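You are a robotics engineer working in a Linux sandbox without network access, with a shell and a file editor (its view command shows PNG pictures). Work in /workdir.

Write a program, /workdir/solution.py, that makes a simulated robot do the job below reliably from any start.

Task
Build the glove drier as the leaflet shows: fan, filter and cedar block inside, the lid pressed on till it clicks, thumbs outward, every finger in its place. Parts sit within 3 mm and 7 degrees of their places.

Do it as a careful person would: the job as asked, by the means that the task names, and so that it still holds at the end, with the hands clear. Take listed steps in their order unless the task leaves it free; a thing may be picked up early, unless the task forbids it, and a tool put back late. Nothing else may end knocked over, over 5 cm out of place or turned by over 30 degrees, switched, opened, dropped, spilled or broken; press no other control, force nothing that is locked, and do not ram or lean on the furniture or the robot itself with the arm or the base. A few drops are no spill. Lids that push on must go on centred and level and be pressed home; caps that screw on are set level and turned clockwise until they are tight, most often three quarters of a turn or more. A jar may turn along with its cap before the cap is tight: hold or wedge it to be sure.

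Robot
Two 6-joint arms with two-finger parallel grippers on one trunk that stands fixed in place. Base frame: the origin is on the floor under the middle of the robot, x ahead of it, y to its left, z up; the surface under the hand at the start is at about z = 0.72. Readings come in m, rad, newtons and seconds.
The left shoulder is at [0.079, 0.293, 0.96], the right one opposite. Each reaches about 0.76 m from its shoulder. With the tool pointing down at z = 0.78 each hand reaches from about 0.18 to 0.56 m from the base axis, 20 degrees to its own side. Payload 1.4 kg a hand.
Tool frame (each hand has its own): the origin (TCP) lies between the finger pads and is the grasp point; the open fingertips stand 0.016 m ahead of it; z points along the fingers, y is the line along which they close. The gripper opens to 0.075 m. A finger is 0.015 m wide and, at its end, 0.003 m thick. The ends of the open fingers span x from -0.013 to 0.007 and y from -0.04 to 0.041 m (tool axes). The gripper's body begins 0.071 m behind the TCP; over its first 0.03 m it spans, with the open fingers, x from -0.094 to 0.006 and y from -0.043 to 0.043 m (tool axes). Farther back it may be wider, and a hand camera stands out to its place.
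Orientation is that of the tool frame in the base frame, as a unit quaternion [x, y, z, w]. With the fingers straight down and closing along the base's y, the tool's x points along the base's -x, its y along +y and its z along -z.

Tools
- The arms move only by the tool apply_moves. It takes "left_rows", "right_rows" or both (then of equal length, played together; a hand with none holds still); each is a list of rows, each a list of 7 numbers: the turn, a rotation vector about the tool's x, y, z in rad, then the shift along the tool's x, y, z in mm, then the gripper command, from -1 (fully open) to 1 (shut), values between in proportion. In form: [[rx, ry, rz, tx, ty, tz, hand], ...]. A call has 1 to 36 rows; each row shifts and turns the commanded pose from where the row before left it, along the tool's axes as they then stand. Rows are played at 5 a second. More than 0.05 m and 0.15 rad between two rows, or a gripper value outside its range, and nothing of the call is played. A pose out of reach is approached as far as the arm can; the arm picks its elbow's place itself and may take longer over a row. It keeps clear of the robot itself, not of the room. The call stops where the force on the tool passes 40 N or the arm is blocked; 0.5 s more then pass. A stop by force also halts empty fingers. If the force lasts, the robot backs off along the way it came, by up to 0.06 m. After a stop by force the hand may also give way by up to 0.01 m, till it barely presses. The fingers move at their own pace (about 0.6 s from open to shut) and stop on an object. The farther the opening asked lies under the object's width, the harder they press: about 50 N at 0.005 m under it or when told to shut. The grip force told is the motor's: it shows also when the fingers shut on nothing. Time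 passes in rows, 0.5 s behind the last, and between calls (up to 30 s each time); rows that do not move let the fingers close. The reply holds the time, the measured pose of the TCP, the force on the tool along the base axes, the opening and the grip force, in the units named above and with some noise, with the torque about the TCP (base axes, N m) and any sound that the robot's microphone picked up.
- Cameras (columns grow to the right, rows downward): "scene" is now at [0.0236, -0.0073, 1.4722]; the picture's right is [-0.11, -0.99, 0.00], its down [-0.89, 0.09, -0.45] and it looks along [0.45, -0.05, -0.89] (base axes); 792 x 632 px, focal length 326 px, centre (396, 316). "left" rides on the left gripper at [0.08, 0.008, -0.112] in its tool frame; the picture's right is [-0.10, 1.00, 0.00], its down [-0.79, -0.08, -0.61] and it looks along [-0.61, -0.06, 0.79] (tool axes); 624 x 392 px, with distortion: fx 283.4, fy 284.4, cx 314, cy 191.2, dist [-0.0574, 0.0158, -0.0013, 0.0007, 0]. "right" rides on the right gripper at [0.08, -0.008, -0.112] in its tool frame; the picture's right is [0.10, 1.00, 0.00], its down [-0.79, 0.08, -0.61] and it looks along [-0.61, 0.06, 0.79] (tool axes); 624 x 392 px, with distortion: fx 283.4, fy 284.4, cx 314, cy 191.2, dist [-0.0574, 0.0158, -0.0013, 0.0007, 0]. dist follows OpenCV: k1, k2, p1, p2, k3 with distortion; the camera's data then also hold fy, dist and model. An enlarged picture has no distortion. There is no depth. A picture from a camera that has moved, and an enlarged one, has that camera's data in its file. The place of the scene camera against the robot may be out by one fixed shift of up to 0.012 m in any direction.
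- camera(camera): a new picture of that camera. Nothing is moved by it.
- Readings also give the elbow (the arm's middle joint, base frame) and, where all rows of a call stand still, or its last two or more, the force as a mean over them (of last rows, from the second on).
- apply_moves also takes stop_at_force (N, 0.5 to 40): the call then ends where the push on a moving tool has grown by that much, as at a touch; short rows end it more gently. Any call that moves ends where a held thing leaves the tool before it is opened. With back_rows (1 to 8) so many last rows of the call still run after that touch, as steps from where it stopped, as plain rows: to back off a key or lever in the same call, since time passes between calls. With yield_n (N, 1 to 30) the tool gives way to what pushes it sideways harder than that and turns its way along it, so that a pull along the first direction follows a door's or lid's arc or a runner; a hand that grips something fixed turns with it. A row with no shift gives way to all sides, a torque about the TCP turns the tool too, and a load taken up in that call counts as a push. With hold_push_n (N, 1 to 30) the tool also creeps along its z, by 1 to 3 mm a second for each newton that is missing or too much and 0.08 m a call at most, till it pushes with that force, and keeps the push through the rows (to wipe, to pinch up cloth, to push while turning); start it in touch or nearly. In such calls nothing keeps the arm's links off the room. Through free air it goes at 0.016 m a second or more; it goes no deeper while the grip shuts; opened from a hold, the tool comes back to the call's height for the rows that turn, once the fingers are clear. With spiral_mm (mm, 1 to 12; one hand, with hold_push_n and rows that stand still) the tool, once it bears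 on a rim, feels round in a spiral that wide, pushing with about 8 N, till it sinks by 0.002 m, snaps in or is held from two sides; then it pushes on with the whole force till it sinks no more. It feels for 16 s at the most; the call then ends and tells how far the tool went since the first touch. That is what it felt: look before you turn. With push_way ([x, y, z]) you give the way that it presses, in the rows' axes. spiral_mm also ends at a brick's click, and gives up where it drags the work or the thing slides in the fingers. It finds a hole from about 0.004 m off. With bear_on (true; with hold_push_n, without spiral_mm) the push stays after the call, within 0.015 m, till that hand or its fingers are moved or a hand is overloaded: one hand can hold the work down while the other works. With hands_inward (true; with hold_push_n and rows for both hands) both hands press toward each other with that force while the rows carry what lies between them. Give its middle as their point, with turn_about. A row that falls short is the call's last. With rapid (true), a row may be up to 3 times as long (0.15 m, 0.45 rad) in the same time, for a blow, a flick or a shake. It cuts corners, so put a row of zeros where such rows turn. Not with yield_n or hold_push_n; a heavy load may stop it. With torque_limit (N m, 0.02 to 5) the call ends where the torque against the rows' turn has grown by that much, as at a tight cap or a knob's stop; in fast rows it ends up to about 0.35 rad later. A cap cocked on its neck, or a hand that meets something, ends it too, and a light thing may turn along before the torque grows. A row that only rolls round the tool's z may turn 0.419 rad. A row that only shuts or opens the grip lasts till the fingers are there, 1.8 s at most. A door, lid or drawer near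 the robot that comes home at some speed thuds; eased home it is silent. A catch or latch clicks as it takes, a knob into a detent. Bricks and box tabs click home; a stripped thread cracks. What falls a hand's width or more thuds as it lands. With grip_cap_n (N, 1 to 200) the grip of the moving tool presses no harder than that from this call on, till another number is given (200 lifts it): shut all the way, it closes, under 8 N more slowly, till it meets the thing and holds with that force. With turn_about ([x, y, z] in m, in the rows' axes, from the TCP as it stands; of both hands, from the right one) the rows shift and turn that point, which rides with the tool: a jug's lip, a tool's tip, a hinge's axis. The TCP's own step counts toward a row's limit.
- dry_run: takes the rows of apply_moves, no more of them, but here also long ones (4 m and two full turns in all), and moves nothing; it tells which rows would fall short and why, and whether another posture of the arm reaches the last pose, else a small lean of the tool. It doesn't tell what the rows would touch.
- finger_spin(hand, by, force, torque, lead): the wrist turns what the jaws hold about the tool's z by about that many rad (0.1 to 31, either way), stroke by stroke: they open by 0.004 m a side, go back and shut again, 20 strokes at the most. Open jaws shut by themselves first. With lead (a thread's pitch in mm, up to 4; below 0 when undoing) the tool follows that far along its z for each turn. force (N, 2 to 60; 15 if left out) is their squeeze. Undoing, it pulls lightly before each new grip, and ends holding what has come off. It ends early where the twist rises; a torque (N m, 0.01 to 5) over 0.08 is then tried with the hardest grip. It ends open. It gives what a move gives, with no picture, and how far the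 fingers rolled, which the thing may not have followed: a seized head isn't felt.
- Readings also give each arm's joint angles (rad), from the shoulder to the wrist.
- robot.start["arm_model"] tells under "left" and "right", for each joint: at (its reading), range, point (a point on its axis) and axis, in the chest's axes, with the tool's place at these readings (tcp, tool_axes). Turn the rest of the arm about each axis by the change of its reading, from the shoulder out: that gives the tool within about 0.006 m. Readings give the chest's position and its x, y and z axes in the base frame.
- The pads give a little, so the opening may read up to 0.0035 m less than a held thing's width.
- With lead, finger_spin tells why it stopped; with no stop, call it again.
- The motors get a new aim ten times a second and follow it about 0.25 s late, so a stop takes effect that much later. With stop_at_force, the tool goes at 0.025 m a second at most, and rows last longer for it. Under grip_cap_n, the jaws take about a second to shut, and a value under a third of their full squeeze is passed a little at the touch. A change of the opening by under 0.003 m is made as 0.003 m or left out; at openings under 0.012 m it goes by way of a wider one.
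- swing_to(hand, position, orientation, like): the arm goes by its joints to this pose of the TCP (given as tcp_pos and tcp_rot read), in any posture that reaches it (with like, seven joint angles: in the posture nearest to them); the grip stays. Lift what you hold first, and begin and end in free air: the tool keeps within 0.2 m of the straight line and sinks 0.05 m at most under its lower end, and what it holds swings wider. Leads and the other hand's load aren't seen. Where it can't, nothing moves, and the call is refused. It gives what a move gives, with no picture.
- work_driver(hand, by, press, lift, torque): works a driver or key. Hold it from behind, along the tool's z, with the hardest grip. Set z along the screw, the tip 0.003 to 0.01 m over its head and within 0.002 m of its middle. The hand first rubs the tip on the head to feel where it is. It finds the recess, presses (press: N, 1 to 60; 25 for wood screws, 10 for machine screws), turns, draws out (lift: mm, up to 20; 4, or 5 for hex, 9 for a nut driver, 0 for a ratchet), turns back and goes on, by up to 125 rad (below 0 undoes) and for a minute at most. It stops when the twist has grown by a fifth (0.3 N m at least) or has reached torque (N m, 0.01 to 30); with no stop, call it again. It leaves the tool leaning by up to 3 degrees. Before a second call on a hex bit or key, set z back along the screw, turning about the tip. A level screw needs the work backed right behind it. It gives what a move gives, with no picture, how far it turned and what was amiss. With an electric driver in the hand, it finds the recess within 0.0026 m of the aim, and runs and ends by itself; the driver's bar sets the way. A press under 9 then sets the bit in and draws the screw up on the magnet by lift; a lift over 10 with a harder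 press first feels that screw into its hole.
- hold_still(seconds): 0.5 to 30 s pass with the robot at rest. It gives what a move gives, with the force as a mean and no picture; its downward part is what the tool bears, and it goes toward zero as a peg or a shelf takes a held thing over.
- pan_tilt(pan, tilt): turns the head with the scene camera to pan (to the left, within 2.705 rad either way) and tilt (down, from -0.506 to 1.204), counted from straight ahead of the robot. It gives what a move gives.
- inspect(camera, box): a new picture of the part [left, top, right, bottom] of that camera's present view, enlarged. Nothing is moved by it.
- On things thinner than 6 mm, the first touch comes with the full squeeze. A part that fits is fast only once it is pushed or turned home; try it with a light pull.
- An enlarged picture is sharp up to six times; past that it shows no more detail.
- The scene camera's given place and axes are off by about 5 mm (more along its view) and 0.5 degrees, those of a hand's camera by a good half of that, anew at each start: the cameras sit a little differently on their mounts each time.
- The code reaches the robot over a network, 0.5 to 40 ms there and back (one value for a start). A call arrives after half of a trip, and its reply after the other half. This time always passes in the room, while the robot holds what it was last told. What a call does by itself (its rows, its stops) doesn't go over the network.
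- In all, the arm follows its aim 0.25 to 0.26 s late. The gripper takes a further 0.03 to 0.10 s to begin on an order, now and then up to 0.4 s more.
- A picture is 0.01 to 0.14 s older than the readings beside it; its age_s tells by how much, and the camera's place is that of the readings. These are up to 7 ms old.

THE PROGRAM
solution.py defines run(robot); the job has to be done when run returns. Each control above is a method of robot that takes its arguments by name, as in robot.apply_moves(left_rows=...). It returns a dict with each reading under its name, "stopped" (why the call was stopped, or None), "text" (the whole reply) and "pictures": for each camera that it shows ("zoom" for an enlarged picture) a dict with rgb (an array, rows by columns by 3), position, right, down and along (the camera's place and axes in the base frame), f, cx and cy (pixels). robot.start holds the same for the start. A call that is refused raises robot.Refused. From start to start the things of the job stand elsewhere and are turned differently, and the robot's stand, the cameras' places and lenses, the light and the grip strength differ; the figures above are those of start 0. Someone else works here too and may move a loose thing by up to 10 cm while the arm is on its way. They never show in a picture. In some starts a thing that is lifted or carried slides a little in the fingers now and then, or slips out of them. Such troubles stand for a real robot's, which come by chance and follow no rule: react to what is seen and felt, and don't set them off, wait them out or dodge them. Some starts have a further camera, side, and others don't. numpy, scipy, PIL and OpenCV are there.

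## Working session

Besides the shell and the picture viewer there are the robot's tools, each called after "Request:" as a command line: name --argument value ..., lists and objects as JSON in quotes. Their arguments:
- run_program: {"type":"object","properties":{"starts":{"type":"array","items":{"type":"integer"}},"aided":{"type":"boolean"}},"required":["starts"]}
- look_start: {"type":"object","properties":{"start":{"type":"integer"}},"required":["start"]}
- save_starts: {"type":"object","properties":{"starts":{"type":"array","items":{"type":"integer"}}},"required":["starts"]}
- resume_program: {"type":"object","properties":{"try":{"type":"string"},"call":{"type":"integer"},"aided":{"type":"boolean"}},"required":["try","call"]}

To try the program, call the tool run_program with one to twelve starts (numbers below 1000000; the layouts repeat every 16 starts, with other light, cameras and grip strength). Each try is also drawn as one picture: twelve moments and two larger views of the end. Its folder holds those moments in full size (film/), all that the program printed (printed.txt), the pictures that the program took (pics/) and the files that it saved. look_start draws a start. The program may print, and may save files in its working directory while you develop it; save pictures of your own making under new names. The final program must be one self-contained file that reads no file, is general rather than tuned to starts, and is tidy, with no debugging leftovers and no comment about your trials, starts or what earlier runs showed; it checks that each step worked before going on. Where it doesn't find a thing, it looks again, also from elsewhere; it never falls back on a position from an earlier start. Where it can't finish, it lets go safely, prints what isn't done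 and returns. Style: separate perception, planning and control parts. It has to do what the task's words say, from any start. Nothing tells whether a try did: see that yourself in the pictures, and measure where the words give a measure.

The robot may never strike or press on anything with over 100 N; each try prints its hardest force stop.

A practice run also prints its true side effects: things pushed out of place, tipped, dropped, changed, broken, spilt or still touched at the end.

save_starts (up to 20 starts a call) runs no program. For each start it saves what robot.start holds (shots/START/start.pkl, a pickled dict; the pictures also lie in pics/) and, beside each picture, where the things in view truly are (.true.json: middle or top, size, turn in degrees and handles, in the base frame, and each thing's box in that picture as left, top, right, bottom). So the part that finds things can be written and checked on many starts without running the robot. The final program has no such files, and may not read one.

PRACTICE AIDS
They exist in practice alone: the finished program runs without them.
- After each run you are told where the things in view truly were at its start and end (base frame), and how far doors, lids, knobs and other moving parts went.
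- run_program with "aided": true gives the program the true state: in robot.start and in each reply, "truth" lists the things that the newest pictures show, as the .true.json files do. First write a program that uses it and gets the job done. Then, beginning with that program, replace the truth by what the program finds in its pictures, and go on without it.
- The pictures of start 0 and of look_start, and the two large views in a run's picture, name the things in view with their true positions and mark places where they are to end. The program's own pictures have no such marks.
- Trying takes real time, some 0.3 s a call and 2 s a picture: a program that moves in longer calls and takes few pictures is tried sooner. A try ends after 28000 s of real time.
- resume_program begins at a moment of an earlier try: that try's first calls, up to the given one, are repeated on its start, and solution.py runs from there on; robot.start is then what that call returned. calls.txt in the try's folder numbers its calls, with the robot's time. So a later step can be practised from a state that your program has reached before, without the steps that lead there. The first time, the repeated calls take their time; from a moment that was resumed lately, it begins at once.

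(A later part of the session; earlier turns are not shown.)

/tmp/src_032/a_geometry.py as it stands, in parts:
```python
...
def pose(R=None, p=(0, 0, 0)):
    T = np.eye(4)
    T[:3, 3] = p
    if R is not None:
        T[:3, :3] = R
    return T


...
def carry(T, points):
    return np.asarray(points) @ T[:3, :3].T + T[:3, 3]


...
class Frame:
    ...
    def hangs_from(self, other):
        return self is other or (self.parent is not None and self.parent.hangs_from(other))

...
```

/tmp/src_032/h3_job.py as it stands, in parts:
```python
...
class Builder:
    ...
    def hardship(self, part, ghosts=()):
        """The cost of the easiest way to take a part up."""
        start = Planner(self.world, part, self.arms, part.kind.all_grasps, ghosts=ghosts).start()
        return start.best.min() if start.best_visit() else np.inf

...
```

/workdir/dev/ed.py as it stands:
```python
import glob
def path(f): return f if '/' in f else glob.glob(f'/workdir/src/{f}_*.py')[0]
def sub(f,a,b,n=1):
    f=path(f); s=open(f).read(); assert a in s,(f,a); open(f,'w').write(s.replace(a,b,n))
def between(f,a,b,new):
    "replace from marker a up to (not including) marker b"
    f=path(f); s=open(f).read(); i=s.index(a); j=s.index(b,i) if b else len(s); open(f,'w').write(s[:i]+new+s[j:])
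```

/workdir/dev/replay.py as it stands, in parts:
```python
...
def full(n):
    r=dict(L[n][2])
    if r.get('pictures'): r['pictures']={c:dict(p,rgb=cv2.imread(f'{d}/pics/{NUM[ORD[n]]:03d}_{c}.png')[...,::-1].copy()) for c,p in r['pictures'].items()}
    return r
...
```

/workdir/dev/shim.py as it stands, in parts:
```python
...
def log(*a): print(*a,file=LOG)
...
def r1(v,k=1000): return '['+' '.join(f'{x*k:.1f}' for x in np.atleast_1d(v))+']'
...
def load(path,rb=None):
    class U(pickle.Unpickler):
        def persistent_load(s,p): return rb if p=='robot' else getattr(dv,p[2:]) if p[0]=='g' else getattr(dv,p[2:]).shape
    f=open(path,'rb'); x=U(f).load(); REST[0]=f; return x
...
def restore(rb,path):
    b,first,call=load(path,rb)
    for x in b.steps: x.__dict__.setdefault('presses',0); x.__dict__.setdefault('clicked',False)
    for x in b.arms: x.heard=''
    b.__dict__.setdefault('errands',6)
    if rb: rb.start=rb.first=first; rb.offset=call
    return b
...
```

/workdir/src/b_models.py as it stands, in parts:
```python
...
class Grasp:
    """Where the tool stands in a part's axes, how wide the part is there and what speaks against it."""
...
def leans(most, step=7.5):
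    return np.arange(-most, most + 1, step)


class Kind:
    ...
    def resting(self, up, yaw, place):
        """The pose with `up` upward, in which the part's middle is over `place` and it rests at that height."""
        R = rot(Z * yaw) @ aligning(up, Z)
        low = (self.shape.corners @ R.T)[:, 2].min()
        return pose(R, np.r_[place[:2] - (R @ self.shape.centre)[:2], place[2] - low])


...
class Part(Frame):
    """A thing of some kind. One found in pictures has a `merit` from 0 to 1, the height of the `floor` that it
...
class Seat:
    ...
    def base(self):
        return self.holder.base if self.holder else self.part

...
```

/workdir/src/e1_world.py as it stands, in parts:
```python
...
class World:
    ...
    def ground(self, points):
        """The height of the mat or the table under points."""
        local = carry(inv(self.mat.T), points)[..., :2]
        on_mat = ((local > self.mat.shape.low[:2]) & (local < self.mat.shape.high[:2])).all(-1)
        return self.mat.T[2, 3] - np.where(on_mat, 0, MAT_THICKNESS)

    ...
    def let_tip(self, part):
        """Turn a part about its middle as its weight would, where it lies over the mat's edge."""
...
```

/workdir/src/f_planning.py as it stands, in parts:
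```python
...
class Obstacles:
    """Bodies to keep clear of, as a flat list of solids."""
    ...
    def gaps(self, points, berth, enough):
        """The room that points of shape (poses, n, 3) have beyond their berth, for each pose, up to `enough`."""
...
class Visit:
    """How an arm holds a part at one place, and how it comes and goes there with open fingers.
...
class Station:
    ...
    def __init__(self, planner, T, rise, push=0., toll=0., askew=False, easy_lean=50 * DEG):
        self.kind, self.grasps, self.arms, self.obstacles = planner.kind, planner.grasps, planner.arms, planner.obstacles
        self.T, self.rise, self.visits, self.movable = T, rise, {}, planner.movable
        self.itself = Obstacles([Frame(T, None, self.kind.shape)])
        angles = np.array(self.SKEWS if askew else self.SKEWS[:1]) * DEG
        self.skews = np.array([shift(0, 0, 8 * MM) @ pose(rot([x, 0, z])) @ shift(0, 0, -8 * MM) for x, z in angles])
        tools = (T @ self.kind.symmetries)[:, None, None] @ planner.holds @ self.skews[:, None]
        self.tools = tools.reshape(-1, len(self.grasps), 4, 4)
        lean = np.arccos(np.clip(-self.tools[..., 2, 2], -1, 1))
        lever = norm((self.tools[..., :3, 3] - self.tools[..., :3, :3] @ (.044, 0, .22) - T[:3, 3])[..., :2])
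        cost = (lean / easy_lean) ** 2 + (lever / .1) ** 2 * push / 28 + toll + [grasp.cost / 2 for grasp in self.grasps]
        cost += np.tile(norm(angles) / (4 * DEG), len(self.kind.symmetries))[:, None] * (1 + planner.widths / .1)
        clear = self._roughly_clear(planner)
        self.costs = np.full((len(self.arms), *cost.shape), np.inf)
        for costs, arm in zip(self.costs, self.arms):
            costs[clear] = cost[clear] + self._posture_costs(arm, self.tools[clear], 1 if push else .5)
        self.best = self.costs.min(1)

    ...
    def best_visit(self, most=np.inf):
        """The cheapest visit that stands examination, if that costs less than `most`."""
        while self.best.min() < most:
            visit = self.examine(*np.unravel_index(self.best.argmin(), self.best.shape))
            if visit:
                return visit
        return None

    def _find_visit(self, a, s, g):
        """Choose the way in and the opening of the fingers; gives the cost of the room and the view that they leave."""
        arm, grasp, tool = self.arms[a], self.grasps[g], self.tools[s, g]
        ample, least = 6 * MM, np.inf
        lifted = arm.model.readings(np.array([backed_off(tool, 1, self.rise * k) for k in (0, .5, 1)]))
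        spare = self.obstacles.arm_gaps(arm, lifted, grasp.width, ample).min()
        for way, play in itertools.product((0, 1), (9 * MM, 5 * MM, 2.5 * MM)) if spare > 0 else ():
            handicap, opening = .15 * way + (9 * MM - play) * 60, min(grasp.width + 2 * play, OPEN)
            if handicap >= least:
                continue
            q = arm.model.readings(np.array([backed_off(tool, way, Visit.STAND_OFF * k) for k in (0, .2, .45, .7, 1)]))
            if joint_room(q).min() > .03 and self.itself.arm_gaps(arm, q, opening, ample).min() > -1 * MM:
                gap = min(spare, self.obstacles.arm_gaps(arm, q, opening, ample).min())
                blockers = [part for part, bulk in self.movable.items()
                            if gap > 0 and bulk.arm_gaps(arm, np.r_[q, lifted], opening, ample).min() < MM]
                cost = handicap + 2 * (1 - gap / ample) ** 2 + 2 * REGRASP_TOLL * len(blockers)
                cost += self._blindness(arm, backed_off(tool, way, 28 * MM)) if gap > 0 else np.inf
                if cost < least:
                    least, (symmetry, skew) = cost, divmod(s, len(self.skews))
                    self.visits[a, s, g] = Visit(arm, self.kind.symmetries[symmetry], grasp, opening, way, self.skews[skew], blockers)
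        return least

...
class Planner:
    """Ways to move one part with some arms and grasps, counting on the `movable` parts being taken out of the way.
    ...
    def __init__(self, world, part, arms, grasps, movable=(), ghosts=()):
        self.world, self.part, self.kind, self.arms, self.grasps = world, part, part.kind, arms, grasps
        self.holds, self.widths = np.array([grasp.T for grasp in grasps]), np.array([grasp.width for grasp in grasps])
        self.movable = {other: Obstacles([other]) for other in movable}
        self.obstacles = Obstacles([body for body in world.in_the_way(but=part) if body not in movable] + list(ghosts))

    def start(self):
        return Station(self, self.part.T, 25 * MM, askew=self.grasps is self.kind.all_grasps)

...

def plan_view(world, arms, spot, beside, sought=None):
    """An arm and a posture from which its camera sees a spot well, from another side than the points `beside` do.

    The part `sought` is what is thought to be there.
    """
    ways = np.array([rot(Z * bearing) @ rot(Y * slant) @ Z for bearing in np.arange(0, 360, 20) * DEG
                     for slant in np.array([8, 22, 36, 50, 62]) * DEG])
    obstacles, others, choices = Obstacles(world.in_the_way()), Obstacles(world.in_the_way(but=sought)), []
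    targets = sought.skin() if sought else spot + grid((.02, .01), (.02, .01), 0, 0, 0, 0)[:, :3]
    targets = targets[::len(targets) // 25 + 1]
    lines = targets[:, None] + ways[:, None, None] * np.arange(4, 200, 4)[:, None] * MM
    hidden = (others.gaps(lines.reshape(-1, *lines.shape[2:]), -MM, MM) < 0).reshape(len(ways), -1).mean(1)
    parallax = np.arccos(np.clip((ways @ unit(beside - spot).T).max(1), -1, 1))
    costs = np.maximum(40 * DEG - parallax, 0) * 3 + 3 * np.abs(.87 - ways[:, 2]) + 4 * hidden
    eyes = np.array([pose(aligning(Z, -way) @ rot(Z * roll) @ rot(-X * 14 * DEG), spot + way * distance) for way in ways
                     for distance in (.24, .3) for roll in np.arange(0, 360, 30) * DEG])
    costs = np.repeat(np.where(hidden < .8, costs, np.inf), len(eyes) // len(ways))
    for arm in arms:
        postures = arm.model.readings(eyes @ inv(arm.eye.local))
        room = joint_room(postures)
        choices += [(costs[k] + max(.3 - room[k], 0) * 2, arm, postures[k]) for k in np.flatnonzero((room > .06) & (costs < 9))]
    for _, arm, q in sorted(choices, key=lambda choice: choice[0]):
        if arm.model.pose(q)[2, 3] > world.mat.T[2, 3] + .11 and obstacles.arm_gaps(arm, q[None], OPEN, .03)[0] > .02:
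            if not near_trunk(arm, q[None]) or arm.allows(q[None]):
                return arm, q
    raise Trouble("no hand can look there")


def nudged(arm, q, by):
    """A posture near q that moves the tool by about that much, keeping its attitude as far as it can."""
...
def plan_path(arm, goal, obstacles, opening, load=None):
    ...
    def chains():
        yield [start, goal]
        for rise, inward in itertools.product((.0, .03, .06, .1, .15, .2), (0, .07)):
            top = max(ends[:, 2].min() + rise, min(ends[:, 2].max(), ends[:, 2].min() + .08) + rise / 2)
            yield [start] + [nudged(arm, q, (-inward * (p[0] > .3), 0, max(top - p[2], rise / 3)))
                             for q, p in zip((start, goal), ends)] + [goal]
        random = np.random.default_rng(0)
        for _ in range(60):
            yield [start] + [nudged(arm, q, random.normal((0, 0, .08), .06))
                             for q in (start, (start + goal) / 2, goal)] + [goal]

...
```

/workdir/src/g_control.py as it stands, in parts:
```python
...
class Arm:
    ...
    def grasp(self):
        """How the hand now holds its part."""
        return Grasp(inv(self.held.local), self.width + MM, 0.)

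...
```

```bash
cd /workdir; for d in runs/029_* runs/030_* runs/031_* runs/032_*; do echo "$d $(grep -c '^==' $d/log.txt) legs; $(grep '^END' $d/log.txt | cut -c1-30)"; grep -B3 "left the tool" $d/log.txt | cut -c1-130; done | head -70
```

```text
runs/029_start46 0 legs; END t=75 real 103 cpu 20 {'app
runs/029_start48 0 legs; END t=81 real 105 cpu 17 {'app
runs/029_start51 0 legs; END t=92 real 116 cpu 24 {'app
runs/029_start60 0 legs; END t=261 real 291 cpu 59 {'ap
runs/030_start48 0 legs; END t=171 real 58 cpu 2 {'appl
runs/031_start54 10 legs; END t=714 real 1225 cpu 115 {'
   [11] tool 1.0/0.3 ag 0.75 0.95/292 d 0.3/0.3  e-t[-3.5 -1.6 -0.3] y-66.0 t0
   [12] tool 0.5/0.2 ag 0.78 0.95/292 d 0.3/0.3  e-t[-3.5 -1.8 -0.2] y-66.0 t0
   [13] tool 1.2/0.1 ag 0.69 0.66/246 d 0.9/1.2  e-t[-3.6 -2.1 0.4] y-66.0 t0
!! t=104 cedar block: the right arm was stopped: stopped in row 7 (right hand): the held thing left the tool; the commanded pose i
runs/031_start56 23 legs; END t=1360 real 2207 cpu 266 {
runs/031_start62 22 legs; END t=1336 real 2371 cpu 221 {
== lid t=251 lid@[264.2 -50.1 744.6] right z[-0.1 0.1 -1.0] y[-0.7 -0.7 0.0]  cpu 0
   [34] tool 0.9/0.1 ag 0.86 0.90/320 d 0.4/0.3  
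   [35] tool 0.1/0.1 ag 0.82 0.91/320 d 0.3/0.1  
!! t=273 lid: the right arm was stopped: stopped in row 6 (right hand): the held thing left the tool; the commanded pose is now th
runs/031_start64 23 legs; END t=1415 real 2302 cpu 285 {
runs/032_start65 23 legs; END t=1235 real 1955 cpu 303 {
runs/032_start66 21 legs; END t=1366 real 2214 cpu 337 {
runs/032_start67 10 legs; END t=1673 real 2134 cpu 286 {
runs/032_start68 25 legs; END t=1424 real 2227 cpu 369 {
   [89] tool 1.0/0.2 ag 0.84 0.86/320 d 0.3/0.6  e-t[0.2 -0.7 -0.0] y174.0 t90
   [90] tool 0.3/0.1 ag 0.83 0.83/320 d 0.4/0.3  e-t[0.4 -0.6 0.0] y174.0 t90
   [91] tool 0.4/0.2 ag 0.76 0.64/320 d 0.2/0.7  e-t[0.5 -1.4 -0.3] y174.0 t90
!! t=824 right palm: the right arm was stopped: stopped in row 8 (right hand): the held thing left the tool; the commanded pose is
runs/032_start69 27 legs; END t=1468 real 2264 cpu 324 {
   [16] tool 1.1/0.2 ag 0.77 0.68/320 d 0.7/0.3  e-t[-0.3 -0.1 -0.2] y-168.0 t0
   [17] tool 0.1/0.0 ag 0.76 0.67/320 d 0.1/0.1  e-t[-0.2 -0.1 -0.3] y-168.0 t0
   [18] tool 1.2/0.2 ag 0.79 0.75/320 d 1.2/0.6  e-t[-0.4 -0.3 -0.5] y-168.0 t0
!! t=180 cedar block: the right arm was stopped: stopped in row 18 (right hand): the held thing left the tool; the commanded pose 
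runs/032_start71 26 legs; END t=1798 real 2554 cpu 480 {
   [14] tool 1.1/0.2 ag 0.74 0.90/262 d 0.9/0.1  e-t[6.0 -17.3 0.2] y150.0 t0
   [15] tool 0.5/0.2 ag 0.75 0.88/262 d 0.5/0.0  e-t[5.6 -17.3 0.6] y150.0 t0
   [16] tool 0.9/0.3 ag 0.71 0.52/224 d 1.0/0.5  e-t[5.2 -17.1 1.3] y150.0 t0
!! t=165 cedar block: the left arm was stopped: stopped in row 24 (left hand): the held thing left the tool; the commanded pose is
--
   [49] tool 0.7/0.0 ag 0.79 0.84/320 d 1.2/0.3  
   [50] tool 0.6/0.2 ag 0.74 0.87/320 d 0.1/0.1  
   [51] tool 0.4/0.1 ag 0.78 0.82/320 d 0.2/0.1  
!! t=494 lid: the right arm was stopped: stopped in row 13 (right hand): the held thing left the tool; the commanded pose is now t
--
   [146] tool 1.1/0.1 ag 0.67 0.47/320 d 0.7/0.3  e-t[4.0 -21.8 0.3] y-31.0 t90
   [147] tool 0.6/0.1 ag 0.66 0.42/320 d 0.5/0.1  e-t[3.8 -22.3 0.3] y-31.0 t90
   [148] tool 0.2/0.1 ag 0.70 0.45/262 d 4.0/3.1  e-t[4.1 -20.8 -1.3] y-31.0 t90
!! t=1244 right ring finger: the left arm was stopped: stopped in row 9 (left hand): the held thing left the tool; the commanded p
--
   [169] tool 0.4/0.0 ag 0.82 0.79/320 d 1.1/0.1  e-t[7.5 -17.2 0.2] y-176.0 t90
   [170] tool 0.5/0.0 ag 0.81 0.78/320 d 0.1/0.0  e-t[7.5 -17.3 0.2] y-176.0 t90
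   [171] tool 0.2/0.0 ag 0.64 0.40/194 d 4.1/2.6  e-t[6.5 -13.0 23.6] y180.0 t90
!! t=1497 right index finger: the left arm was stopped: stopped in row 1 (left hand): the held thing left the tool; the commanded 
runs/032_start73 21 legs; END t=1220 real 2020 cpu 299 {
runs/032_start74 12 legs; END t=2803 real 3151 cpu 514 {
   [123] tool 1.2/0.4 ag 0.77 0.69/320 d 0.0/0.2  e-t[0.4 0.8 0.2] y-60.0 t90
   [124] tool 0.3/0.1 ag 0.73 0.63/320 d 0.4/0.2  e-t[0.4 1.1 -0.0] y-60.0 t90
   [125] tool 0.3/0.2 ag 0.71 0.57/320 d 0.6/0.9  e-t[0.6 0.9 -0.8] y-60.0 t90
!! t=967 right palm: the left arm was stopped: stopped in row 24 (left hand): the held thing left the tool; the commanded pose is 
```

```bash
cd /workdir; grep -n -B6 -A3 "no clear way" runs/033_start75/log.txt | cut -c1-190 | head -70; cat dev/calls.py; sed -n 1,40p dev/p2.py
```

```text
362-   [201] tool 0.8/0.1 ag 0.72
363-  closer [554.1 -112.7 739.3] thumb -> thumb? 0.42 [554.7 -111.8 738.0] tilt 90 e-t[-11.3 -2.8 0.0] y64.0 t90
364-== right little finger t=2109 little finger@[593.1 223.5 729.2] left z[-0.9 0.0 0.4] y[-0.0 -1.0 -0.0] STOP[286.0 -43.8 736.5][1.0 0.0 0.0] cpu 16
365-   [202] tool 1.6/0.2 ag 0.59 0.47/270 d 1.2/0.3  e-t[-14.9 -3.3 1.0] y-93.0 t90
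366-   [203] tool 0.4/0.2 ag 0.56 0.43/270 d 0.1/0.1  e-t[-14.8 -3.3 0.9] y-93.0 t90
367-   [204] tool 0.9/0.1 ag 0.84 0.81/234 d 0.5/1.3  e-t[-15.2 -3.1 0.6] y-93.0 t90
368:!! t=2150 right little finger: no clear way for the left arm
369-   [205] tool 0.6/0.0 ag 0.84 0.81/232 d 0.4/0.5 p[36.6 -377.1 -91.8] r[57.0 3.0 -6.2] e-t[-14.5 -3.0 0.0] y-94.0 t90
370:!! t=2162 freeing the left hand: no clear way for the left arm
371-  TRUE little finger tube [317.5 389.9 737.0] rel [-142.0 393.0 8.8] tilt 90
372-  over little finger 0.58 [314.3 388.5 736.5] tilt 90
373-   [206] tool 0.3/0.2 ag 0.80
--
486-   [265] tool 0.0/0.0 ag 0.26
487-  closer [538.7 -42.1 736.9] medium finger -> thumb? 0.49 [552.2 -111.4 740.5] tilt 90 e-t[-13.8 -2.4 2.5] y64.0 t90 medium finger? 0.53 [537.6 -42.5 737.5] tilt 89 e-t[-12.4 -3.5 0.5] y
488-== right index finger t=2884 medium finger@[537.6 -42.5 737.5] right z[-0.9 0.0 0.5] y[-0.0 -1.0 -0.0] STOP[283.3 -137.7 737.0][1.0 0.0 0.0] cpu 11
489-   [266] tool 2.2/0.4 ag 0.69 0.60/320 d 1.5/0.1  e-t[-11.3 -3.0 -0.2] y159.0 t90
490-   [267] tool 1.2/0.1 ag 0.65 0.60/320 d 0.2/0.1  e-t[-11.1 -2.9 -0.4] y159.0 t90
491-   [268] tool 4.6/0.3 ag 0.70 0.47/314 d 2.5/1.4  e-t[-11.5 -2.7 -0.6] y166.0 t90
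492:!! t=2927 right index finger: no clear way for the right arm
493-   [269] tool 6.8/0.1 ag 0.82 0.69/314 d 0.8/0.3 p[85.1 -252.9 67.7] r[135.3 -7.5 6.9] e-t[-10.8 -3.0 -1.3] y170.0 t88
494:!! t=2944 freeing the right hand: no clear way for the right arm
495-  TRUE medium finger tube [301.5 -244.1 737.0] rel [-158.0 -241.0 8.7] tilt 90
496-  over medium finger 0.62 [302.8 -245.9 737.0] tilt 90
497-   [270] tool 0.8/0.2 ag 0.79
# calls.py RUN t0 t1: the arm calls in that span
import sys; sys.path.insert(0,'/workdir/dev')
from shim import *
L=pickle.load(open(f'/workdir/runs/{sys.argv[1]}/log.pkl','rb')); t0,t1=map(float,sys.argv[2:4]); t=0
for n,(name,k,r) in enumerate(L):
    t=r.get('clock',t)
    if t0<=t<=t1 and name in('apply_moves','swing_to'):
        h=k.get('hand') or ('left' if 'left_rows' in k else 'right'); rows=np.array(k.get(h+'_rows',[[0]*7]))
        print(n,f'{t:.1f}',h[0],len(rows),'d',r1(rows[:,3:6].sum(0),1),'p',r1(r[h+'_tcp_pos']),'F',r[h+'_wrist_force'],'w',r[h+'_width'],*([r[h+'_joint angles']] if len(sys.argv)>4 else []),(r['stopped'] or '')[:60],r.get('heard') or '')
# offline: plan the whole job on snapshots.  p2.py [starts...]
import sys; sys.path.insert(0,'/workdir/dev')
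from shim import *
SNAP={0:'022_start0',2:'027_start2',4:'027_start4',3:'027_start3'}
SNAP.update({s%16:f'028_start{s}' for s in (33,35,37,38,39,40,41,42,43,44,45,47)})
for d in sorted(glob.glob('/workdir/snaps/*.pkl')): SNAP[int(os.path.basename(d)[:-4])]=d
def allows(arm,q): return Obstacles([Frame(shape=TRUNK)]).arm_gaps(arm,q,.04,.1).min()>-.003
Arm.allows=allows
def snap(l):
    p=SNAP[l]; b=restore(None,p if p[0]=='/' else f'/workdir/runs/{p}/ck_0.pkl'); w=b.world; o=b.place.overview
    new=World(); w.walls=[Frame(None,w.mat,x.shape,'wall') for x in new.walls]
    if not hasattr(o,'beyond'):
        w.clutter=[]; o=b.place.overview=Survey(w,o.view,o.hands); o.outline_clutter()
    for a in b.arms: a.failures=[]
    return b
COST=[]; CHOOSE=ORIG[Builder,'choose']
@wrap(Planner,'transfer')
def _(old,*a): r=old(*a); COST.append(r[0]); return r
def job(l,verbose=False):
    b=snap(l); w=b.world; out=[]; t0=time.time(); tot=0
    for seat in b.steps:
        desc=[]
        for go in range(8):
            parts=[p for p in b.loose_parts() if p.kind is seat.kind]
            if not parts: desc.append('MISSING'); break
            if go==0: where=' / '.join(f'{r1(p.middle)} up{r1(p.T[2,:3],1)}' for p in parts[:2])
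            COST.clear()
            try: part,leg=CHOOSE(b,seat)
            except Trouble as t: desc.append(str(t)); part=parts[0]; break
            g=leg[0].grasp; desc.append(f'{min(COST):.1f}'+('' if part.kind is seat.kind else ' '+part.name)+f' {leg[0].arm.name[0]}{g.width*1e3:.0f}'+'*'*(g not in part.kind.grasps)+'~'*int(leg[0].skew.trace()<3.999)+('' if leg[1] is None else '>'+'XYZ'[np.abs(leg[1][2,:3]).argmax()]))
            if leg[1] is None: break
            part.T=leg[1]; tot+=1
        if not parts: part=Part(seat.kind,seat.T); w.parts.append(part)
        part.T=seat.T; part.hang_from(seat.holder.part); seat.part=part
        if verbose or len(desc)>1 or not parts or min(COST)>7 or '*' in desc[0]: out.append(f'   {seat.name} {where} {" | ".join(desc)}')
    print(f'L{l} stops {tot} cpu {time.time()-t0:.0f}'); print('\n'.join(out),flush=True)
if __name__=='__main__':
    for l in map(int,sys.argv[1:]): job(l)
```

```bash
cd /workdir; cat > /tmp/a.py <<'E'
import sys; sys.path.insert(0,'/workdir/dev')
from shim import *
L=pickle.load(open('/workdir/runs/033_start75/log.pkl','rb')); t=0
from collections import Counter
for t0,t1 in ((2135,2165),(2915,2945)):
    c=Counter(); ex={}
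    for n,(name,k,r) in enumerate(L):
        t=r.get('clock',t)
        if t0<=t<=t1 and name=='dry_run': key=r['text'][:40]; c[key]+=1; ex[key]=r['text'][:400]
    print(c.most_common(5)); print(*list(ex.values())[:3],sep='\n')
E
python3 /tmp/a.py; python3 dev/calls.py 033_start75 2140 2165 j | cut -c1-170; python3 dev/calls.py 033_start76 1145 1162 j | cut -c1-220; grep -B5 -A2 "t=1158" runs/033_start76/log.txt | cut -c1-200
```

```text
[('every row is in reach', 55)]
every row is in reach
[('every row is in reach', 31), ('right hand would fall short: row 1 (row ', 2)]
every row is in reach
right hand would fall short: row 1 (row 1: the arm would meet the robot's body; short by 0.014 m and 0.087 rad; no clear posture reaches the last pose from here; it does with the tool turned by [-0.192, 0.105, -0.122] rad about the base axes)
1733 2140.6 l 17 d [-190.9 -145.7 362.0] p [593.6 232.7 790.3] F [-4.9, 1.9, 1.2] w 0.0329 [0.094, 0.927, 0.0, 1.272, 0.456, 1.492, 0.094]  
1737 2142.7 l 5 d [4.4 1.5 18.4] p [599.0 228.6 773.8] F [-4.8, 1.3, 1.6] w 0.0329 [0.101, 0.981, 0.0, 1.241, 0.435, 1.494, 0.094]  
1741 2145.2 l 7 d [2.1 0.1 27.3] p [608.9 225.4 749.8] F [-5.8, 0.8, 1.9] w 0.0329 [0.106, 1.072, 0.0, 1.166, 0.421, 1.501, 0.098]  
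1742 2145.9 l 1 d [5.5 2.3 2.7] p [611.7 225.8 750.1] F [-2.4, 0.5, 1.9] w 0.0329 [0.105, 1.072, 0.0, 1.164, 0.412, 1.499, 0.098]  
1743 2147.1 l 2 d [0.0 0.0 0.0] p [613.2 225.6 750.7] F [-2.1, -0.2, 1.4] w 0.0136 [0.105, 1.073, 0.0, 1.164, 0.405, 1.499, 0.096]  
1744 2147.8 l 1 d [0.0 0.0 0.0] p [613.2 225.6 750.6] F [-1.4, 0.2, 1.7] w 0.0136 [0.105, 1.073, 0.0, 1.164, 0.405, 1.499, 0.096]  
1745 2149.8 l 7 d [-37.9 -6.8 -46.8] p [611.9 225.5 772.8] F [0.0, -0.3, -2.2] w 0.0136 [0.105, 1.03, 0.0, 1.15, 0.466, 1.499, 0.096]  
1749 2159.6 l 2 d [0.0 0.0 0.0] p [613.2 225.1 775.4] F [-0.1, -0.6, -2.4] w 0.0136 [0.105, 1.028, 0.0, 1.147, 0.466, 1.499, 0.096]  
1750 2160.3 l 1 d [0.0 0.0 0.0] p [613.3 225.1 775.6] F [0.3, -0.8, -1.8] w 0.0136 [0.105, 1.028, 0.0, 1.147, 0.466, 1.499, 0.096]  
1751 2162.3 l 7 d [-12.3 -2.6 -22.4] p [612.8 225.6 798.7] F [-0.3, 0.1, -2.0] w 0.0136 [0.105, 0.993, 0.0, 1.115, 0.539, 1.499, 0.096]  
944 1150.9 r 17 d [12.5 31.9 49.2] p [307.7 -199.2 799.7] F [0.3, 0.4, 1.1] w 0.051 [0.305, 0.019, 0.0, 2.677, -0.068, 1.349, -0.354]  
948 1153.6 r 5 d [9.4 -0.6 16.2] p [307.1 -198.8 780.4] F [-0.1, -1.1, 1.7] w 0.051 [0.312, 0.115, 0.0, 2.69, -0.162, 1.36, -0.34]  
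952 1157.2 r 7 d [13.7 1.1 22.5] p [309.2 -197.8 769.2] F [-0.8, -1.6, 4.7] w 0.0508 [0.312, 0.176, 0.0, 2.71, -0.26, 1.36, -0.339] stopped in row 7 (right hand): the force on the tool passed  
953 1158.0 r 1 d [0.0 0.0 0.0] p [309.2 -198.2 769.5] F [-0.6, -1.6, 1.7] w 0.051 [0.311, 0.173, 0.0, 2.71, -0.258, 1.36, -0.339]  
954 1159.9 r 7 d [2.7 2.1 -42.5] p [294.7 -211.2 804.9] F [1.8, 1.7, -1.4] w 0.051 [0.274, -0.07, 0.0, 2.73, -0.031, 1.344, -0.372]  
   [117] tool 0.9/0.2 ag 0.82
  closer [348.5 -193.6 743.0] palm -> palm 0.66 [347.7 -195.0 743.0] tilt 90 e-t[2.7 -8.0 0.0] y-49.0 t90
== right palm t=1135 palm@[347.7 -195.0 743.0] right z[0.9 0.0 -0.5] y[-0.0 -1.0 -0.0] STOP[301.2 -337.5 729.0][0.0 0.0 1.0] cpu 2
   [118] tool 0.8/0.1 ag 0.73 0.81/320 d 1.9/0.4  e-t[3.9 -6.7 -0.5] y-49.0 t90
   [119] tool 0.5/0.1 ag 0.74 0.79/320 d 0.2/0.2  e-t[4.0 -6.7 -0.6] y-49.0 t90
!! t=1158 right palm: the right arm was stopped: stopped in row 7 (right hand): the force on the tool passed its limit at 42 N (the readings are from after the stop); the commanded pose is now the mea
  confirms thumb True 0.42 1.0
== right palm t=1164 palm@[349.0 -193.7 742.4] right z[0.9 0.0 -0.5] y[-0.0 -1.0 -0.0] STOP[301.2 -337.5 729.0][0.0 0.0 1.0] cpu 2
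```

```bash
cd /workdir; cp -r src /tmp/src_033; sed -n '/^class Shape/,/^class Frame/p' src/a_geometry.py | sed -n '/def depths/,$p'; sed -n '/^def grid/,$p' src/d_fitting.py; sed -n '1,30p' src/c_kinematics.py | grep -n "JOINT_RANGE\|DOWNWARD\|UPPER" ; cat runs/033_start75/ck.txt | tr '\n' ';'; ls runs/033_start75/ck* runs/033_start77/ck* runs/033_start76/ck* | tr '\n' ' '
```

```text
    def depths(self, points):
        """For each point and solid, a lower bound of the distance (negative inside)."""
        return np.maximum.reduceat(points @ self.planes[:, :3].T + self.planes[:, 3], self.starts, axis=1)

    def distance(self, points):
        return self.depths(points).min(1)

    def cast(self, origin, ways, skip):
        """Where rays first meet a solid other than `skip`: distance, solid and face normal."""
        height = (self.planes[:, :3] @ origin + self.planes[:, 3]).astype(np.float32)
        slope = (ways @ self.planes[:, :3].T).astype(np.float32)
        with np.errstate(divide="ignore", invalid="ignore"):
            t = -height / slope
        entry = np.where(slope < 0, t, np.float32(-9))
        enter = np.maximum.reduceat(entry, self.starts, axis=1)
        leave = np.minimum.reduceat(np.where(slope < 0, np.float32(9), t), self.starts, axis=1)
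        enter[~((enter < leave) & (enter > 0)) | (skip[:, None] == np.arange(len(self.solids)))] = np.inf
        solid = enter.argmin(1)
        face = np.where(self.owner == solid[:, None], entry, -np.inf).argmax(1)
        return enter.min(1), solid, self.planes[face, :3]

    def skin(self, spacing):
        """Points about `spacing` apart that cover the surface, corners included."""
        if spacing not in self._skins:
            points = []
            for solid in self.bulk:
                for a, b, c in solid.corners[ConvexHull(solid.corners).simplices]:
                    n = int(np.ceil(max(norm(b - a), norm(c - a), norm(c - b)) / spacing * 1.5))
                    i, j = np.triu_indices(n + 1)
                    points.append(a + np.outer(i / n, b - a) + np.outer(1 - j / n, c - a))
            points = np.vstack(points)
            points = points[self.distance(points) > -.3 * MM]
            points = points[np.argsort(-norm(points - self.centre))]
            self._skins[spacing] = points[np.unique(np.floor(points / spacing), axis=0, return_index=True)[1]]
        return self._skins[spacing]


class Frame:
def grid(*ranges):
    """All combinations of six offsets, each given as 0 or as (reach, step)."""
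    axes = [np.arange(-round(r[0] / r[1]), round(r[0] / r[1]) + 1) * r[1] if r else [0.] for r in ranges]
    return np.stack(np.meshgrid(*axes), -1).reshape(-1, 6)
6:JOINT_RANGE = np.array([[-2.58, 2.58], [-1.53, 2.05], [.035, 3.05], [-1.535, 1.535], [.035, 3.1], [-2.059, 2.059]])
7:UPPER_ARM, FOREARM, WRIST, HAND = .264, (.245, .06), .074, np.array([.044, 0, .1663])
8:DOWNWARD = np.diag([-1., 1, -1])
10:LINKS = [shift(.06, 0, .96), pose(None, (.02, 0, 0)), pose(rot(-Y * np.pi / 2), (0, 0, UPPER_ARM)),
12:         pose(DOWNWARD)]
0 48;1 170;2 423;3 746;4 807;5 861;6 913;7 1001;8 1286;9 1369;10 1428;11 1472;12 1537;13 1597;14 2038;15 2142;16 2460;runs/033_start75/ck.txt runs/033_start75/ck_0.pkl runs/033_start75/ck_1.pkl runs/033_start75/ck_10.pkl runs/033_start75/ck_11.pkl runs/033_start75/ck_12.pkl runs/033_start75/ck_13.pkl runs/033_start75/ck_14.pkl runs/033_start75/ck_15.pkl runs/033_start75/ck_16.pkl runs/033_start75/ck_2.pkl runs/033_start75/ck_3.pkl runs/033_start75/ck_4.pkl runs/033_start75/ck_5.pkl runs/033_start75/ck_6.pkl runs/033_start75/ck_7.pkl runs/033_start75/ck_8.pkl runs/033_start75/ck_9.pkl runs/033_start76/ck.txt runs/033_start76/ck_0.pkl runs/033_start76/ck_1.pkl runs/033_start76/ck_10.pkl runs/033_start76/ck_11.pkl runs/033_start76/ck_12.pkl runs/033_start76/ck_13.pkl runs/033_start76/ck_14.pkl runs/033_start76/ck_15.pkl runs/033_start76/ck_2.pkl runs/033_start76/ck_3.pkl runs/033_start76/ck_4.pkl runs/033_start76/ck_5.pkl runs/033_start76/ck_6.pkl runs/033_start76/ck_7.pkl runs/033_start76/ck_8.pkl runs/033_start76/ck_9.pkl runs/033_start77/ck.txt runs/033_start77/ck_0.pkl runs/033_start77/ck_1.pkl runs/033_start77/ck_10.pkl runs/033_start77/ck_11.pkl runs/033_start77/ck_12.pkl runs/033_start77/ck_13.pkl runs/033_start77/ck_14.pkl runs/033_start77/ck_15.pkl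 runs/033_start77/ck_16.pkl runs/033_start77/ck_2.pkl runs/033_start77/ck_3.pkl runs/033_start77/ck_4.pkl runs/033_start77/ck_5.pkl runs/033_start77/ck_6.pkl runs/033_start77/ck_7.pkl runs/033_start77/ck_8.pkl runs/033_start77/ck_9.pkl 
```

```bash
cd /workdir; cat > /tmp/e.py <<'E'
import sys; sys.path.insert(0,'/workdir/dev')
from ed import *
sub('f',"""        self.T, self.rise, self.visits, self.movable = T, rise, {}, planner.movable
""","""        self.T, self.rise, self.visits, self.movable, self.symmetries = T, rise, {}, planner.movable, planner.symmetries
""")
sub('f',"(T @ self.kind.symmetries)[:, None, None]","(T @ self.symmetries)[:, None, None]")
sub('f',"len(self.kind.symmetries))[:, None]","len(self.symmetries))[:, None]")
sub('f',"Visit(arm, self.kind.symmetries[symmetry],","Visit(arm, self.symmetries[symmetry],")
sub('f',"""        self.movable = {other: Obstacles([other]) for other in movable}
""","""        self.movable, self.symmetries = {other: Obstacles([other]) for other in movable}, part.kind.symmetries
""")
sub('f',"""def plan_view(""",'''def pinches(part):
    """Rough grasps from all round, wherever a part as it lies has two sides that face away from each other.

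    The sides may stand at an angle to the pads; the part then turns as the fingers shut.
    """
    cell, pad, nearby, grasps = 1.5 * MM, np.ones((8, 10)), np.ones((5, 5)), []
    skin, half = carry(part.T, part.shape.skin(cell)) - part.middle, int(part.shape.reach / cell) + 8
    for bearing, slant, lean in itertools.product(np.arange(0, 360, 15), (0, 12, -12), leans(60, 10)):
        R = rot(Z * bearing * DEG) @ rot(X * slant * DEG) @ rot(Y * lean * DEG) @ DOWNWARD
        points, sides = skin @ R, np.full((2, 2 * half, 2 * half), -1, np.float32)
        for side, sign in zip(sides, (1, -1)):
            np.maximum.at(side, tuple((points[:, ::2] / cell + half).astype(int).T), sign * points[:, 1])
        left, right = (cv2.dilate(side, pad) for side in sides)
        width, middle = left + right, (left - right) / 2
        slope = (cv2.dilate(middle, nearby) - cv2.erode(middle, nearby)) / (4 * cell)
        firm = (cv2.dilate(width, nearby) < width + 2 * MM) & (cv2.erode(width, nearby) > np.maximum(.6 * width, 3 * MM))
        cells = np.argwhere(firm & (slope < 1.9) & (width < OPEN - 7 * MM))
        width, slope = width[tuple(cells.T)], slope[tuple(cells.T)]
        tcps = np.insert((cells - half) * cell, 1, middle[tuple(cells.T)], 1) - 8 * MM * Z
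        above = tcps @ R[2] + (FINGERTIP * MM @ R[2]).min() - abs(R[2, 1]) * width / 2 > skin[:, 2].min() + 1.2 * MM
        strips = np.where(above, np.round(tcps[:, 0] / part.shape.reach * 2.5), np.nan)
        for strip in np.unique(strips[above]):
            within = np.flatnonzero(strips == strip)
            for k in {within[pick(tcps[within] @ R[2])] for pick in (np.argmin, np.argmax)}:
                cost = 4 * slope[k] + abs(strip) + abs(slant) / 6 + (tcps[k] - tcps[within].mean(0)) @ R[2] / .02
                grasps.append(Grasp(inv(part.T) @ pose(R, part.middle + R @ tcps[k]), width[k], cost))
    return grasps


def plan_pinch(world, part, arms):
    """A visit that gets some hold on a part which none of its own grasps can take up, if there is one."""
    planner = Planner(world, part, arms, pinches(part))
    planner.symmetries = planner.symmetries[:1]
    return planner.start().best_visit()


def plan_view(''')
sub('f',"""        random = np.random.default_rng(0)
""","""        for rise in (.04, .12):
            up, over = (nudged(arm, q, (0, 0, rise)) for q in (start, goal))
            for bent in (up, over, arm.rest):
                yield [start, up, np.r_[start[0], bent[1:]], np.r_[goal[0], bent[1:]], over, goal]
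        random = np.random.default_rng(0)
""")
E
python3 /tmp/e.py; cat > dev/r1.py <<'E'
# coverage of grasps / pinches for tubes lying round the drier: r1.py ck n
from p2 import *
b=restore(None,f'/workdir/runs/{sys.argv[1]}.pkl'); w=b.world; base=b.foundation.part
w.parts=[p for p in w.parts if p.hangs_from(base)]; print(len(w.parts),'parts',r1(base.middle))
for a in b.arms: a.failures=[]
rng=np.random.default_rng(int(sys.argv[3]) if len(sys.argv)>3 else 0); n=0
while n<int(sys.argv[2]):
    kind=[THUMB,LITTLE,MEDIUM,LONG][rng.integers(4)]; rel=np.array([rng.uniform(.06,.19),rng.uniform(-.2,.2),0]); yaw=rng.uniform(0,np.pi)
    at=base.T[:3,3]+rel; at[2]=w.ground(at); p=Part(kind,kind.resting(X,yaw,at)); w.let_tip(p)
    if Obstacles([base]+w.clutter).gaps(p.skin()[None],0.,.01)[0]<0: continue
    n+=1; w.parts.append(p); t=time.process_time(); h=b.hardship(p); t1=time.process_time()
    v=plan_pinch(w,p,b.arms) if h>1e3 else None
    print(kind.name[:4],r1(rel[:2]),f'dir {np.degrees(np.arctan2(*p.T[1::-1,2]))%180:.0f} h {h:.1f} ({t1-t:.0f}s)',*([f'PINCH {v.arm.name[0]} w{v.grasp.width*1e3:.0f} c{v.grasp.cost:.1f} z{r1((p.T@v.grasp.T)[:3,2],1)}' if v else 'NONE',f'({time.process_time()-t1:.0f}s)'] if h>1e3 else []),flush=True)
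    w.parts.remove(p)
E
cd dev; (python3 r1.py 033_start75/ck_13 22 0 > /tmp/o1.txt 2>&1 & python3 r1.py 033_start77/ck_13 22 1 > /tmp/o2.txt 2>&1; wait); cat /tmp/o1.txt /tmp/o2.txt
```

```text
14 parts [459.0 -3.1 751.3]
long [95.1 -183.6] dir 3 h 1.2 (1s)
medi [165.7 165.1] dir 109 h 3.8 (0s)
long [130.7 174.0] dir 145 h 1.9 (1s)
long [82.8 145.3] dir 97 h 1.6 (1s)
medi [99.0 -30.9] dir 5 h inf (1s) NONE (4s)
thum [147.2 58.9] dir 111 h 4.8 (0s)
thum [109.9 198.9] dir 179 h 2.1 (1s)
litt [144.6 75.4] dir 70 h 5.0 (1s)
medi [77.6 88.6] dir 95 h 9.2 (3s)
litt [123.2 155.8] dir 167 h 2.0 (1s)
litt [106.5 28.6] dir 58 h 7.8 (1s)
medi [103.9 -43.4] dir 160 h inf (1s) PINCH r w22 c4.8 z[0.1 0.3 -1.0] (3s)
medi [89.5 49.3] dir 15 h inf (1s) PINCH l w33 c6.8 z[0.1 -0.3 -1.0] (3s)
litt [112.6 -120.6] dir 14 h 5.0 (1s)
medi [98.8 68.8] dir 36 h 10.3 (1s)
medi [125.0 -29.9] dir 109 h 3.9 (0s)
long [124.7 11.7] dir 142 h 8.8 (1s)
thum [155.5 84.5] dir 168 h inf (0s) PINCH l w28 c3.5 z[0.4 -0.4 -0.9] (3s)
long [164.2 169.4] dir 48 h 7.4 (1s)
litt [117.6 172.4] dir 11 h 2.9 (0s)
medi [155.2 45.7] dir 5 h inf (0s) PINCH l w60 c4.4 z[0.3 -0.6 -0.8] (1s)
medi [104.8 -27.9] dir 174 h inf (0s) PINCH r w18 c5.6 z[0.1 0.1 -1.0] (3s)
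14 parts [420.9 0.6 750.8]
medi [100.5 -30.7] dir 149 h 10.0 (1s)
litt [131.4 -189.0] dir 134 h 6.3 (1s)
litt [130.0 -68.1] dir 142 h 6.4 (1s)
thum [119.0 -146.4] dir 73 h 4.2 (1s)
litt [86.4 -95.1] dir 135 h 7.4 (1s)
thum [123.1 192.3] dir 173 h 0.8 (1s)
litt [154.2 16.5] dir 50 h 8.5 (2s)
thum [141.1 110.7] dir 110 h 2.1 (0s)
thum [93.8 136.0] dir 92 h 1.0 (1s)
medi [126.4 101.2] dir 29 h 6.5 (1s)
medi [148.8 114.8] dir 34 h 6.7 (1s)
thum [172.0 150.6] dir 85 h 5.1 (2s)
long [95.6 -197.2] dir 116 h 1.2 (1s)
medi [143.1 122.0] dir 173 h 7.3 (1s)
long [122.7 157.9] dir 77 h 2.5 (1s)
thum [136.6 -190.2] dir 121 h 2.3 (0s)
litt [167.5 154.2] dir 119 h 2.4 (0s)
long [91.9 107.4] dir 38 h 4.4 (0s)
long [108.8 -73.3] dir 125 h 2.6 (1s)
medi [111.5 -197.7] dir 47 h 0.6 (1s)
thum [114.8 -157.6] dir 115 h 1.6 (1s)
long [154.3 61.5] dir 78 h 5.9 (4s)
```

```bash
cd /workdir/dev; sed -i 's/rng.uniform(.06,.19),rng.uniform(-.2,.2)/rng.uniform(*map(float,sys.argv[4:6])),rng.uniform(-.15,.15)/' r1.py;  (python3 r1.py 033_start75/ck_13 24 2 .063 .1 > /tmp/o1.txt 2>&1 & python3 r1.py 033_start77/ck_13 24 3 .063 .1 > /tmp/o2.txt 2>&1; wait); grep -h "inf\|parts" /tmp/o1.txt /tmp/o2.txt; cat > /tmp/b.py <<'E'
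import sys; sys.path.insert(0,'/workdir/dev')
from p2 import *
for ck in ('033_start76/ck_4','033_start76/ck_3','033_start76/ck_15','033_start75/ck_16','033_start77/ck_16'):
    b=restore(None,f'/workdir/runs/{ck}.pkl'); w=b.world; base=b.foundation.part
    for a in b.arms: a.failures=[]
    for p in w.parts:
        if p.kind.large or p.hangs_from(base) or p.T[2,2]>.9: continue
        h=b.hardship(p); v=h>1e3 and plan_pinch(w,p,b.arms)
        if h>1e3: print(ck,p.name,r1(p.middle-base.T[:3,3]),h,v and (v.arm.name,v.grasp.width,v.grasp.cost,r1((p.T@v.grasp.T)[:3,2],1)))
E
python3 /tmp/b.py
```

```text
14 parts [459.0 -3.1 751.3]
litt [85.2 68.6] dir 34 h inf (1s) PINCH l w22 c5.5 z[0.2 -0.2 -1.0] (3s)
long [73.2 47.2] dir 101 h inf (1s) PINCH l w20 c3.9 z[-0.1 -0.3 -0.9] (4s)
litt [82.1 28.0] dir 155 h inf (1s) NONE (3s)
medi [89.0 -13.1] dir 162 h inf (1s) PINCH r w22 c4.9 z[0.1 0.3 -1.0] (3s)
thum [93.9 -34.5] dir 175 h inf (1s) PINCH r w47 c3.6 z[-0.1 0.3 -0.9] (4s)
long [91.3 -27.8] dir 35 h inf (1s) PINCH r w30 c5.8 z[0.1 0.5 -0.9] (2s)
thum [79.7 -3.5] dir 112 h inf (1s) PINCH r w16 c1.8 z[-0.1 0.5 -0.9] (5s)
medi [88.5 16.5] dir 8 h inf (1s) PINCH l w38 c6.9 z[-0.0 -0.4 -0.9] (3s)
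thum [85.7 -64.4] dir 164 h inf (1s) NONE (4s)
litt [92.4 -134.2] dir 176 h inf (1s) PINCH r w50 c1.3 z[0.0 0.5 -0.9] (2s)
long [99.1 31.5] dir 174 h inf (1s) NONE (2s)
14 parts [420.9 0.6 750.8]
thum [66.5 -20.1] dir 86 h inf (0s) PINCH l w17 c4.4 z[-0.3 -0.4 -0.8] (3s)
medi [88.8 -62.2] dir 0 h inf (1s) PINCH r w48 c8.2 z[-0.0 0.4 -0.9] (5s)
litt [89.2 -37.7] dir 16 h inf (1s) PINCH l w46 c4.3 z[-0.1 -0.5 -0.9] (7s)
litt [97.1 -88.3] dir 153 h inf (1s) PINCH r w18 c3.3 z[0.0 -0.0 -1.0] (4s)
thum [67.6 -5.8] dir 97 h inf (1s) NONE (4s)
litt [91.6 -31.9] dir 4 h inf (1s) PINCH r w49 c2.5 z[-0.1 0.3 -0.9] (5s)
033_start76/ck_4 filter [-2.0 -111.3 12.5] inf None
033_start76/ck_3 filter [-1.9 -111.5 12.4] inf None
033_start76/ck_15 filter [-1.3 -111.4 13.1] inf None
033_start76/ck_15 medium finger [190.8 8.0 -0.5] inf None
033_start76/ck_15 little finger [194.9 48.9 -2.4] inf None
033_start75/ck_16 thumb [95.4 -108.3 12.0] inf ('right', np.float32(0.04703597), np.float64(1.476787400205446), '[0.1 0.3 -0.9]')
033_start77/ck_16 little finger [70.3 -57.0 8.3] inf ('right', np.float32(0.014394968), np.float64(3.9729968131416853), '[-0.2 0.2 -1.0]')
```

```bash
cd /workdir; grep -n "fan" runs/033_start77/log.txt | cut -c1-170 | head -20; awk '/== fan/,/== lid/' runs/033_start77/log.txt | grep "^   \[" | cut -c1-150 | tail -12
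```

```text
47:== fan t=324 fan@[235.2 378.1 741.0] left z[-0.3 0.0 -1.0] y[0.0 1.0 0.0]  cpu 3
51:  DROP fan rel [0.3 2.7 154.6]
52:!! t=350 fan: injected drop
53:  TRUE fan wheel [421.4 50.7 763.0] rel [2.0 50.0 34.3] tilt 143
54:  over fan 0.33 [409.6 48.6 778.2] tilt 56
56:  closer [409.6 48.6 778.2] fan -> fan 0.69 [421.2 51.0 763.4] tilt 37 e-t[-0.8 1.0 0.4] y48.0 t143
57:== fan t=367 fan@[421.2 51.0 763.4] right z[-0.4 0.0 -0.9] y[-0.0 -1.0 -0.0]  cpu 1
74:  confirms fan False 0.0 1.0
75:!! t=482 the fan isn't where it was
76:  TRUE fan wheel [419.9 0.9 753.0] rel [-0.0 0.0 24.3] tilt 180
98:!! t=631 fan: it can't be found
99:  TRUE fan wheel [420.0 0.9 753.0] rel [-0.0 0.0 24.3] tilt 180
121:!! t=758 fan: it can't be found
122:  TRUE fan wheel [420.0 0.9 753.0] rel [-0.0 0.0 24.2] tilt 180
144:!! t=882 fan: it can't be found
145:  TRUE fan wheel [419.9 0.9 753.0] rel [-0.0 0.0 24.2] tilt 180
167:!! t=1003 fan: it can't be found
168:  TRUE fan wheel [419.9 0.8 753.0] rel [-0.0 0.0 24.2] tilt 180
190:!! SKIP fan the fan couldn't be fitted
   [33] tool 1.3/0.1 ag 0.72 0.67/320 d 0.3/0.1  e-t[-0.8 -0.3 -0.0] y-72.0 t0
   [34] tool 0.7/0.2 ag 0.67 0.71/320 d 0.0/0.0  e-t[-0.8 -0.2 -0.0] y-72.0 t0
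   [35] tool 0.3/0.1 ag 0.66 0.70/320 d 0.4/0.1  e-t[-0.5 -1.0 0.0] y-73.0 t0
   [36] tool 1.8/0.3 ag 0.71
   [37] tool 0.9/0.2 ag 0.76 0.76/320 d 0.4/0.5  e-t[-0.8 0.5 0.4] y48.0 t143
   [38] tool 0.2/0.1 ag 0.73 0.74/320 d 0.4/0.2  e-t[-0.7 0.5 0.0] y48.0 t143
   [39] tool 1.1/0.1 ag 0.72 0.81/320 d 0.7/4.2  e-t[-1.0 -0.2 -0.8] y48.0 t141
   [40] tool 0.6/0.3 ag 0.80 0.70/320 d 0.8/2.1 p[0.9 -1.1 37.6] r[0.6 -1.7 -0.5] e-t[0.0 -0.4 -0.5] y141.0 t180
   [41] tool 1.0/0.2 ag 0.80 0.68/320 d 0.1/0.2 p[1.4 2.2 29.2] r[0.6 -0.7 0.2] e-t[-0.2 -0.1 -0.9] y142.0 t179
   [42] tool 0.7/0.1 ag 0.75 0.67/320 d 0.7/1.1 p[1.1 0.8 -0.7] r[1.8 -1.1 0.2] e-t[-0.0 0.4 -0.8] y140.0 t178
   [43] tool 0.8/0.0 ag 0.83 0.73/320 d 0.1/0.4  e-t[-0.2 -0.4 -0.1] y140.0 t180
```

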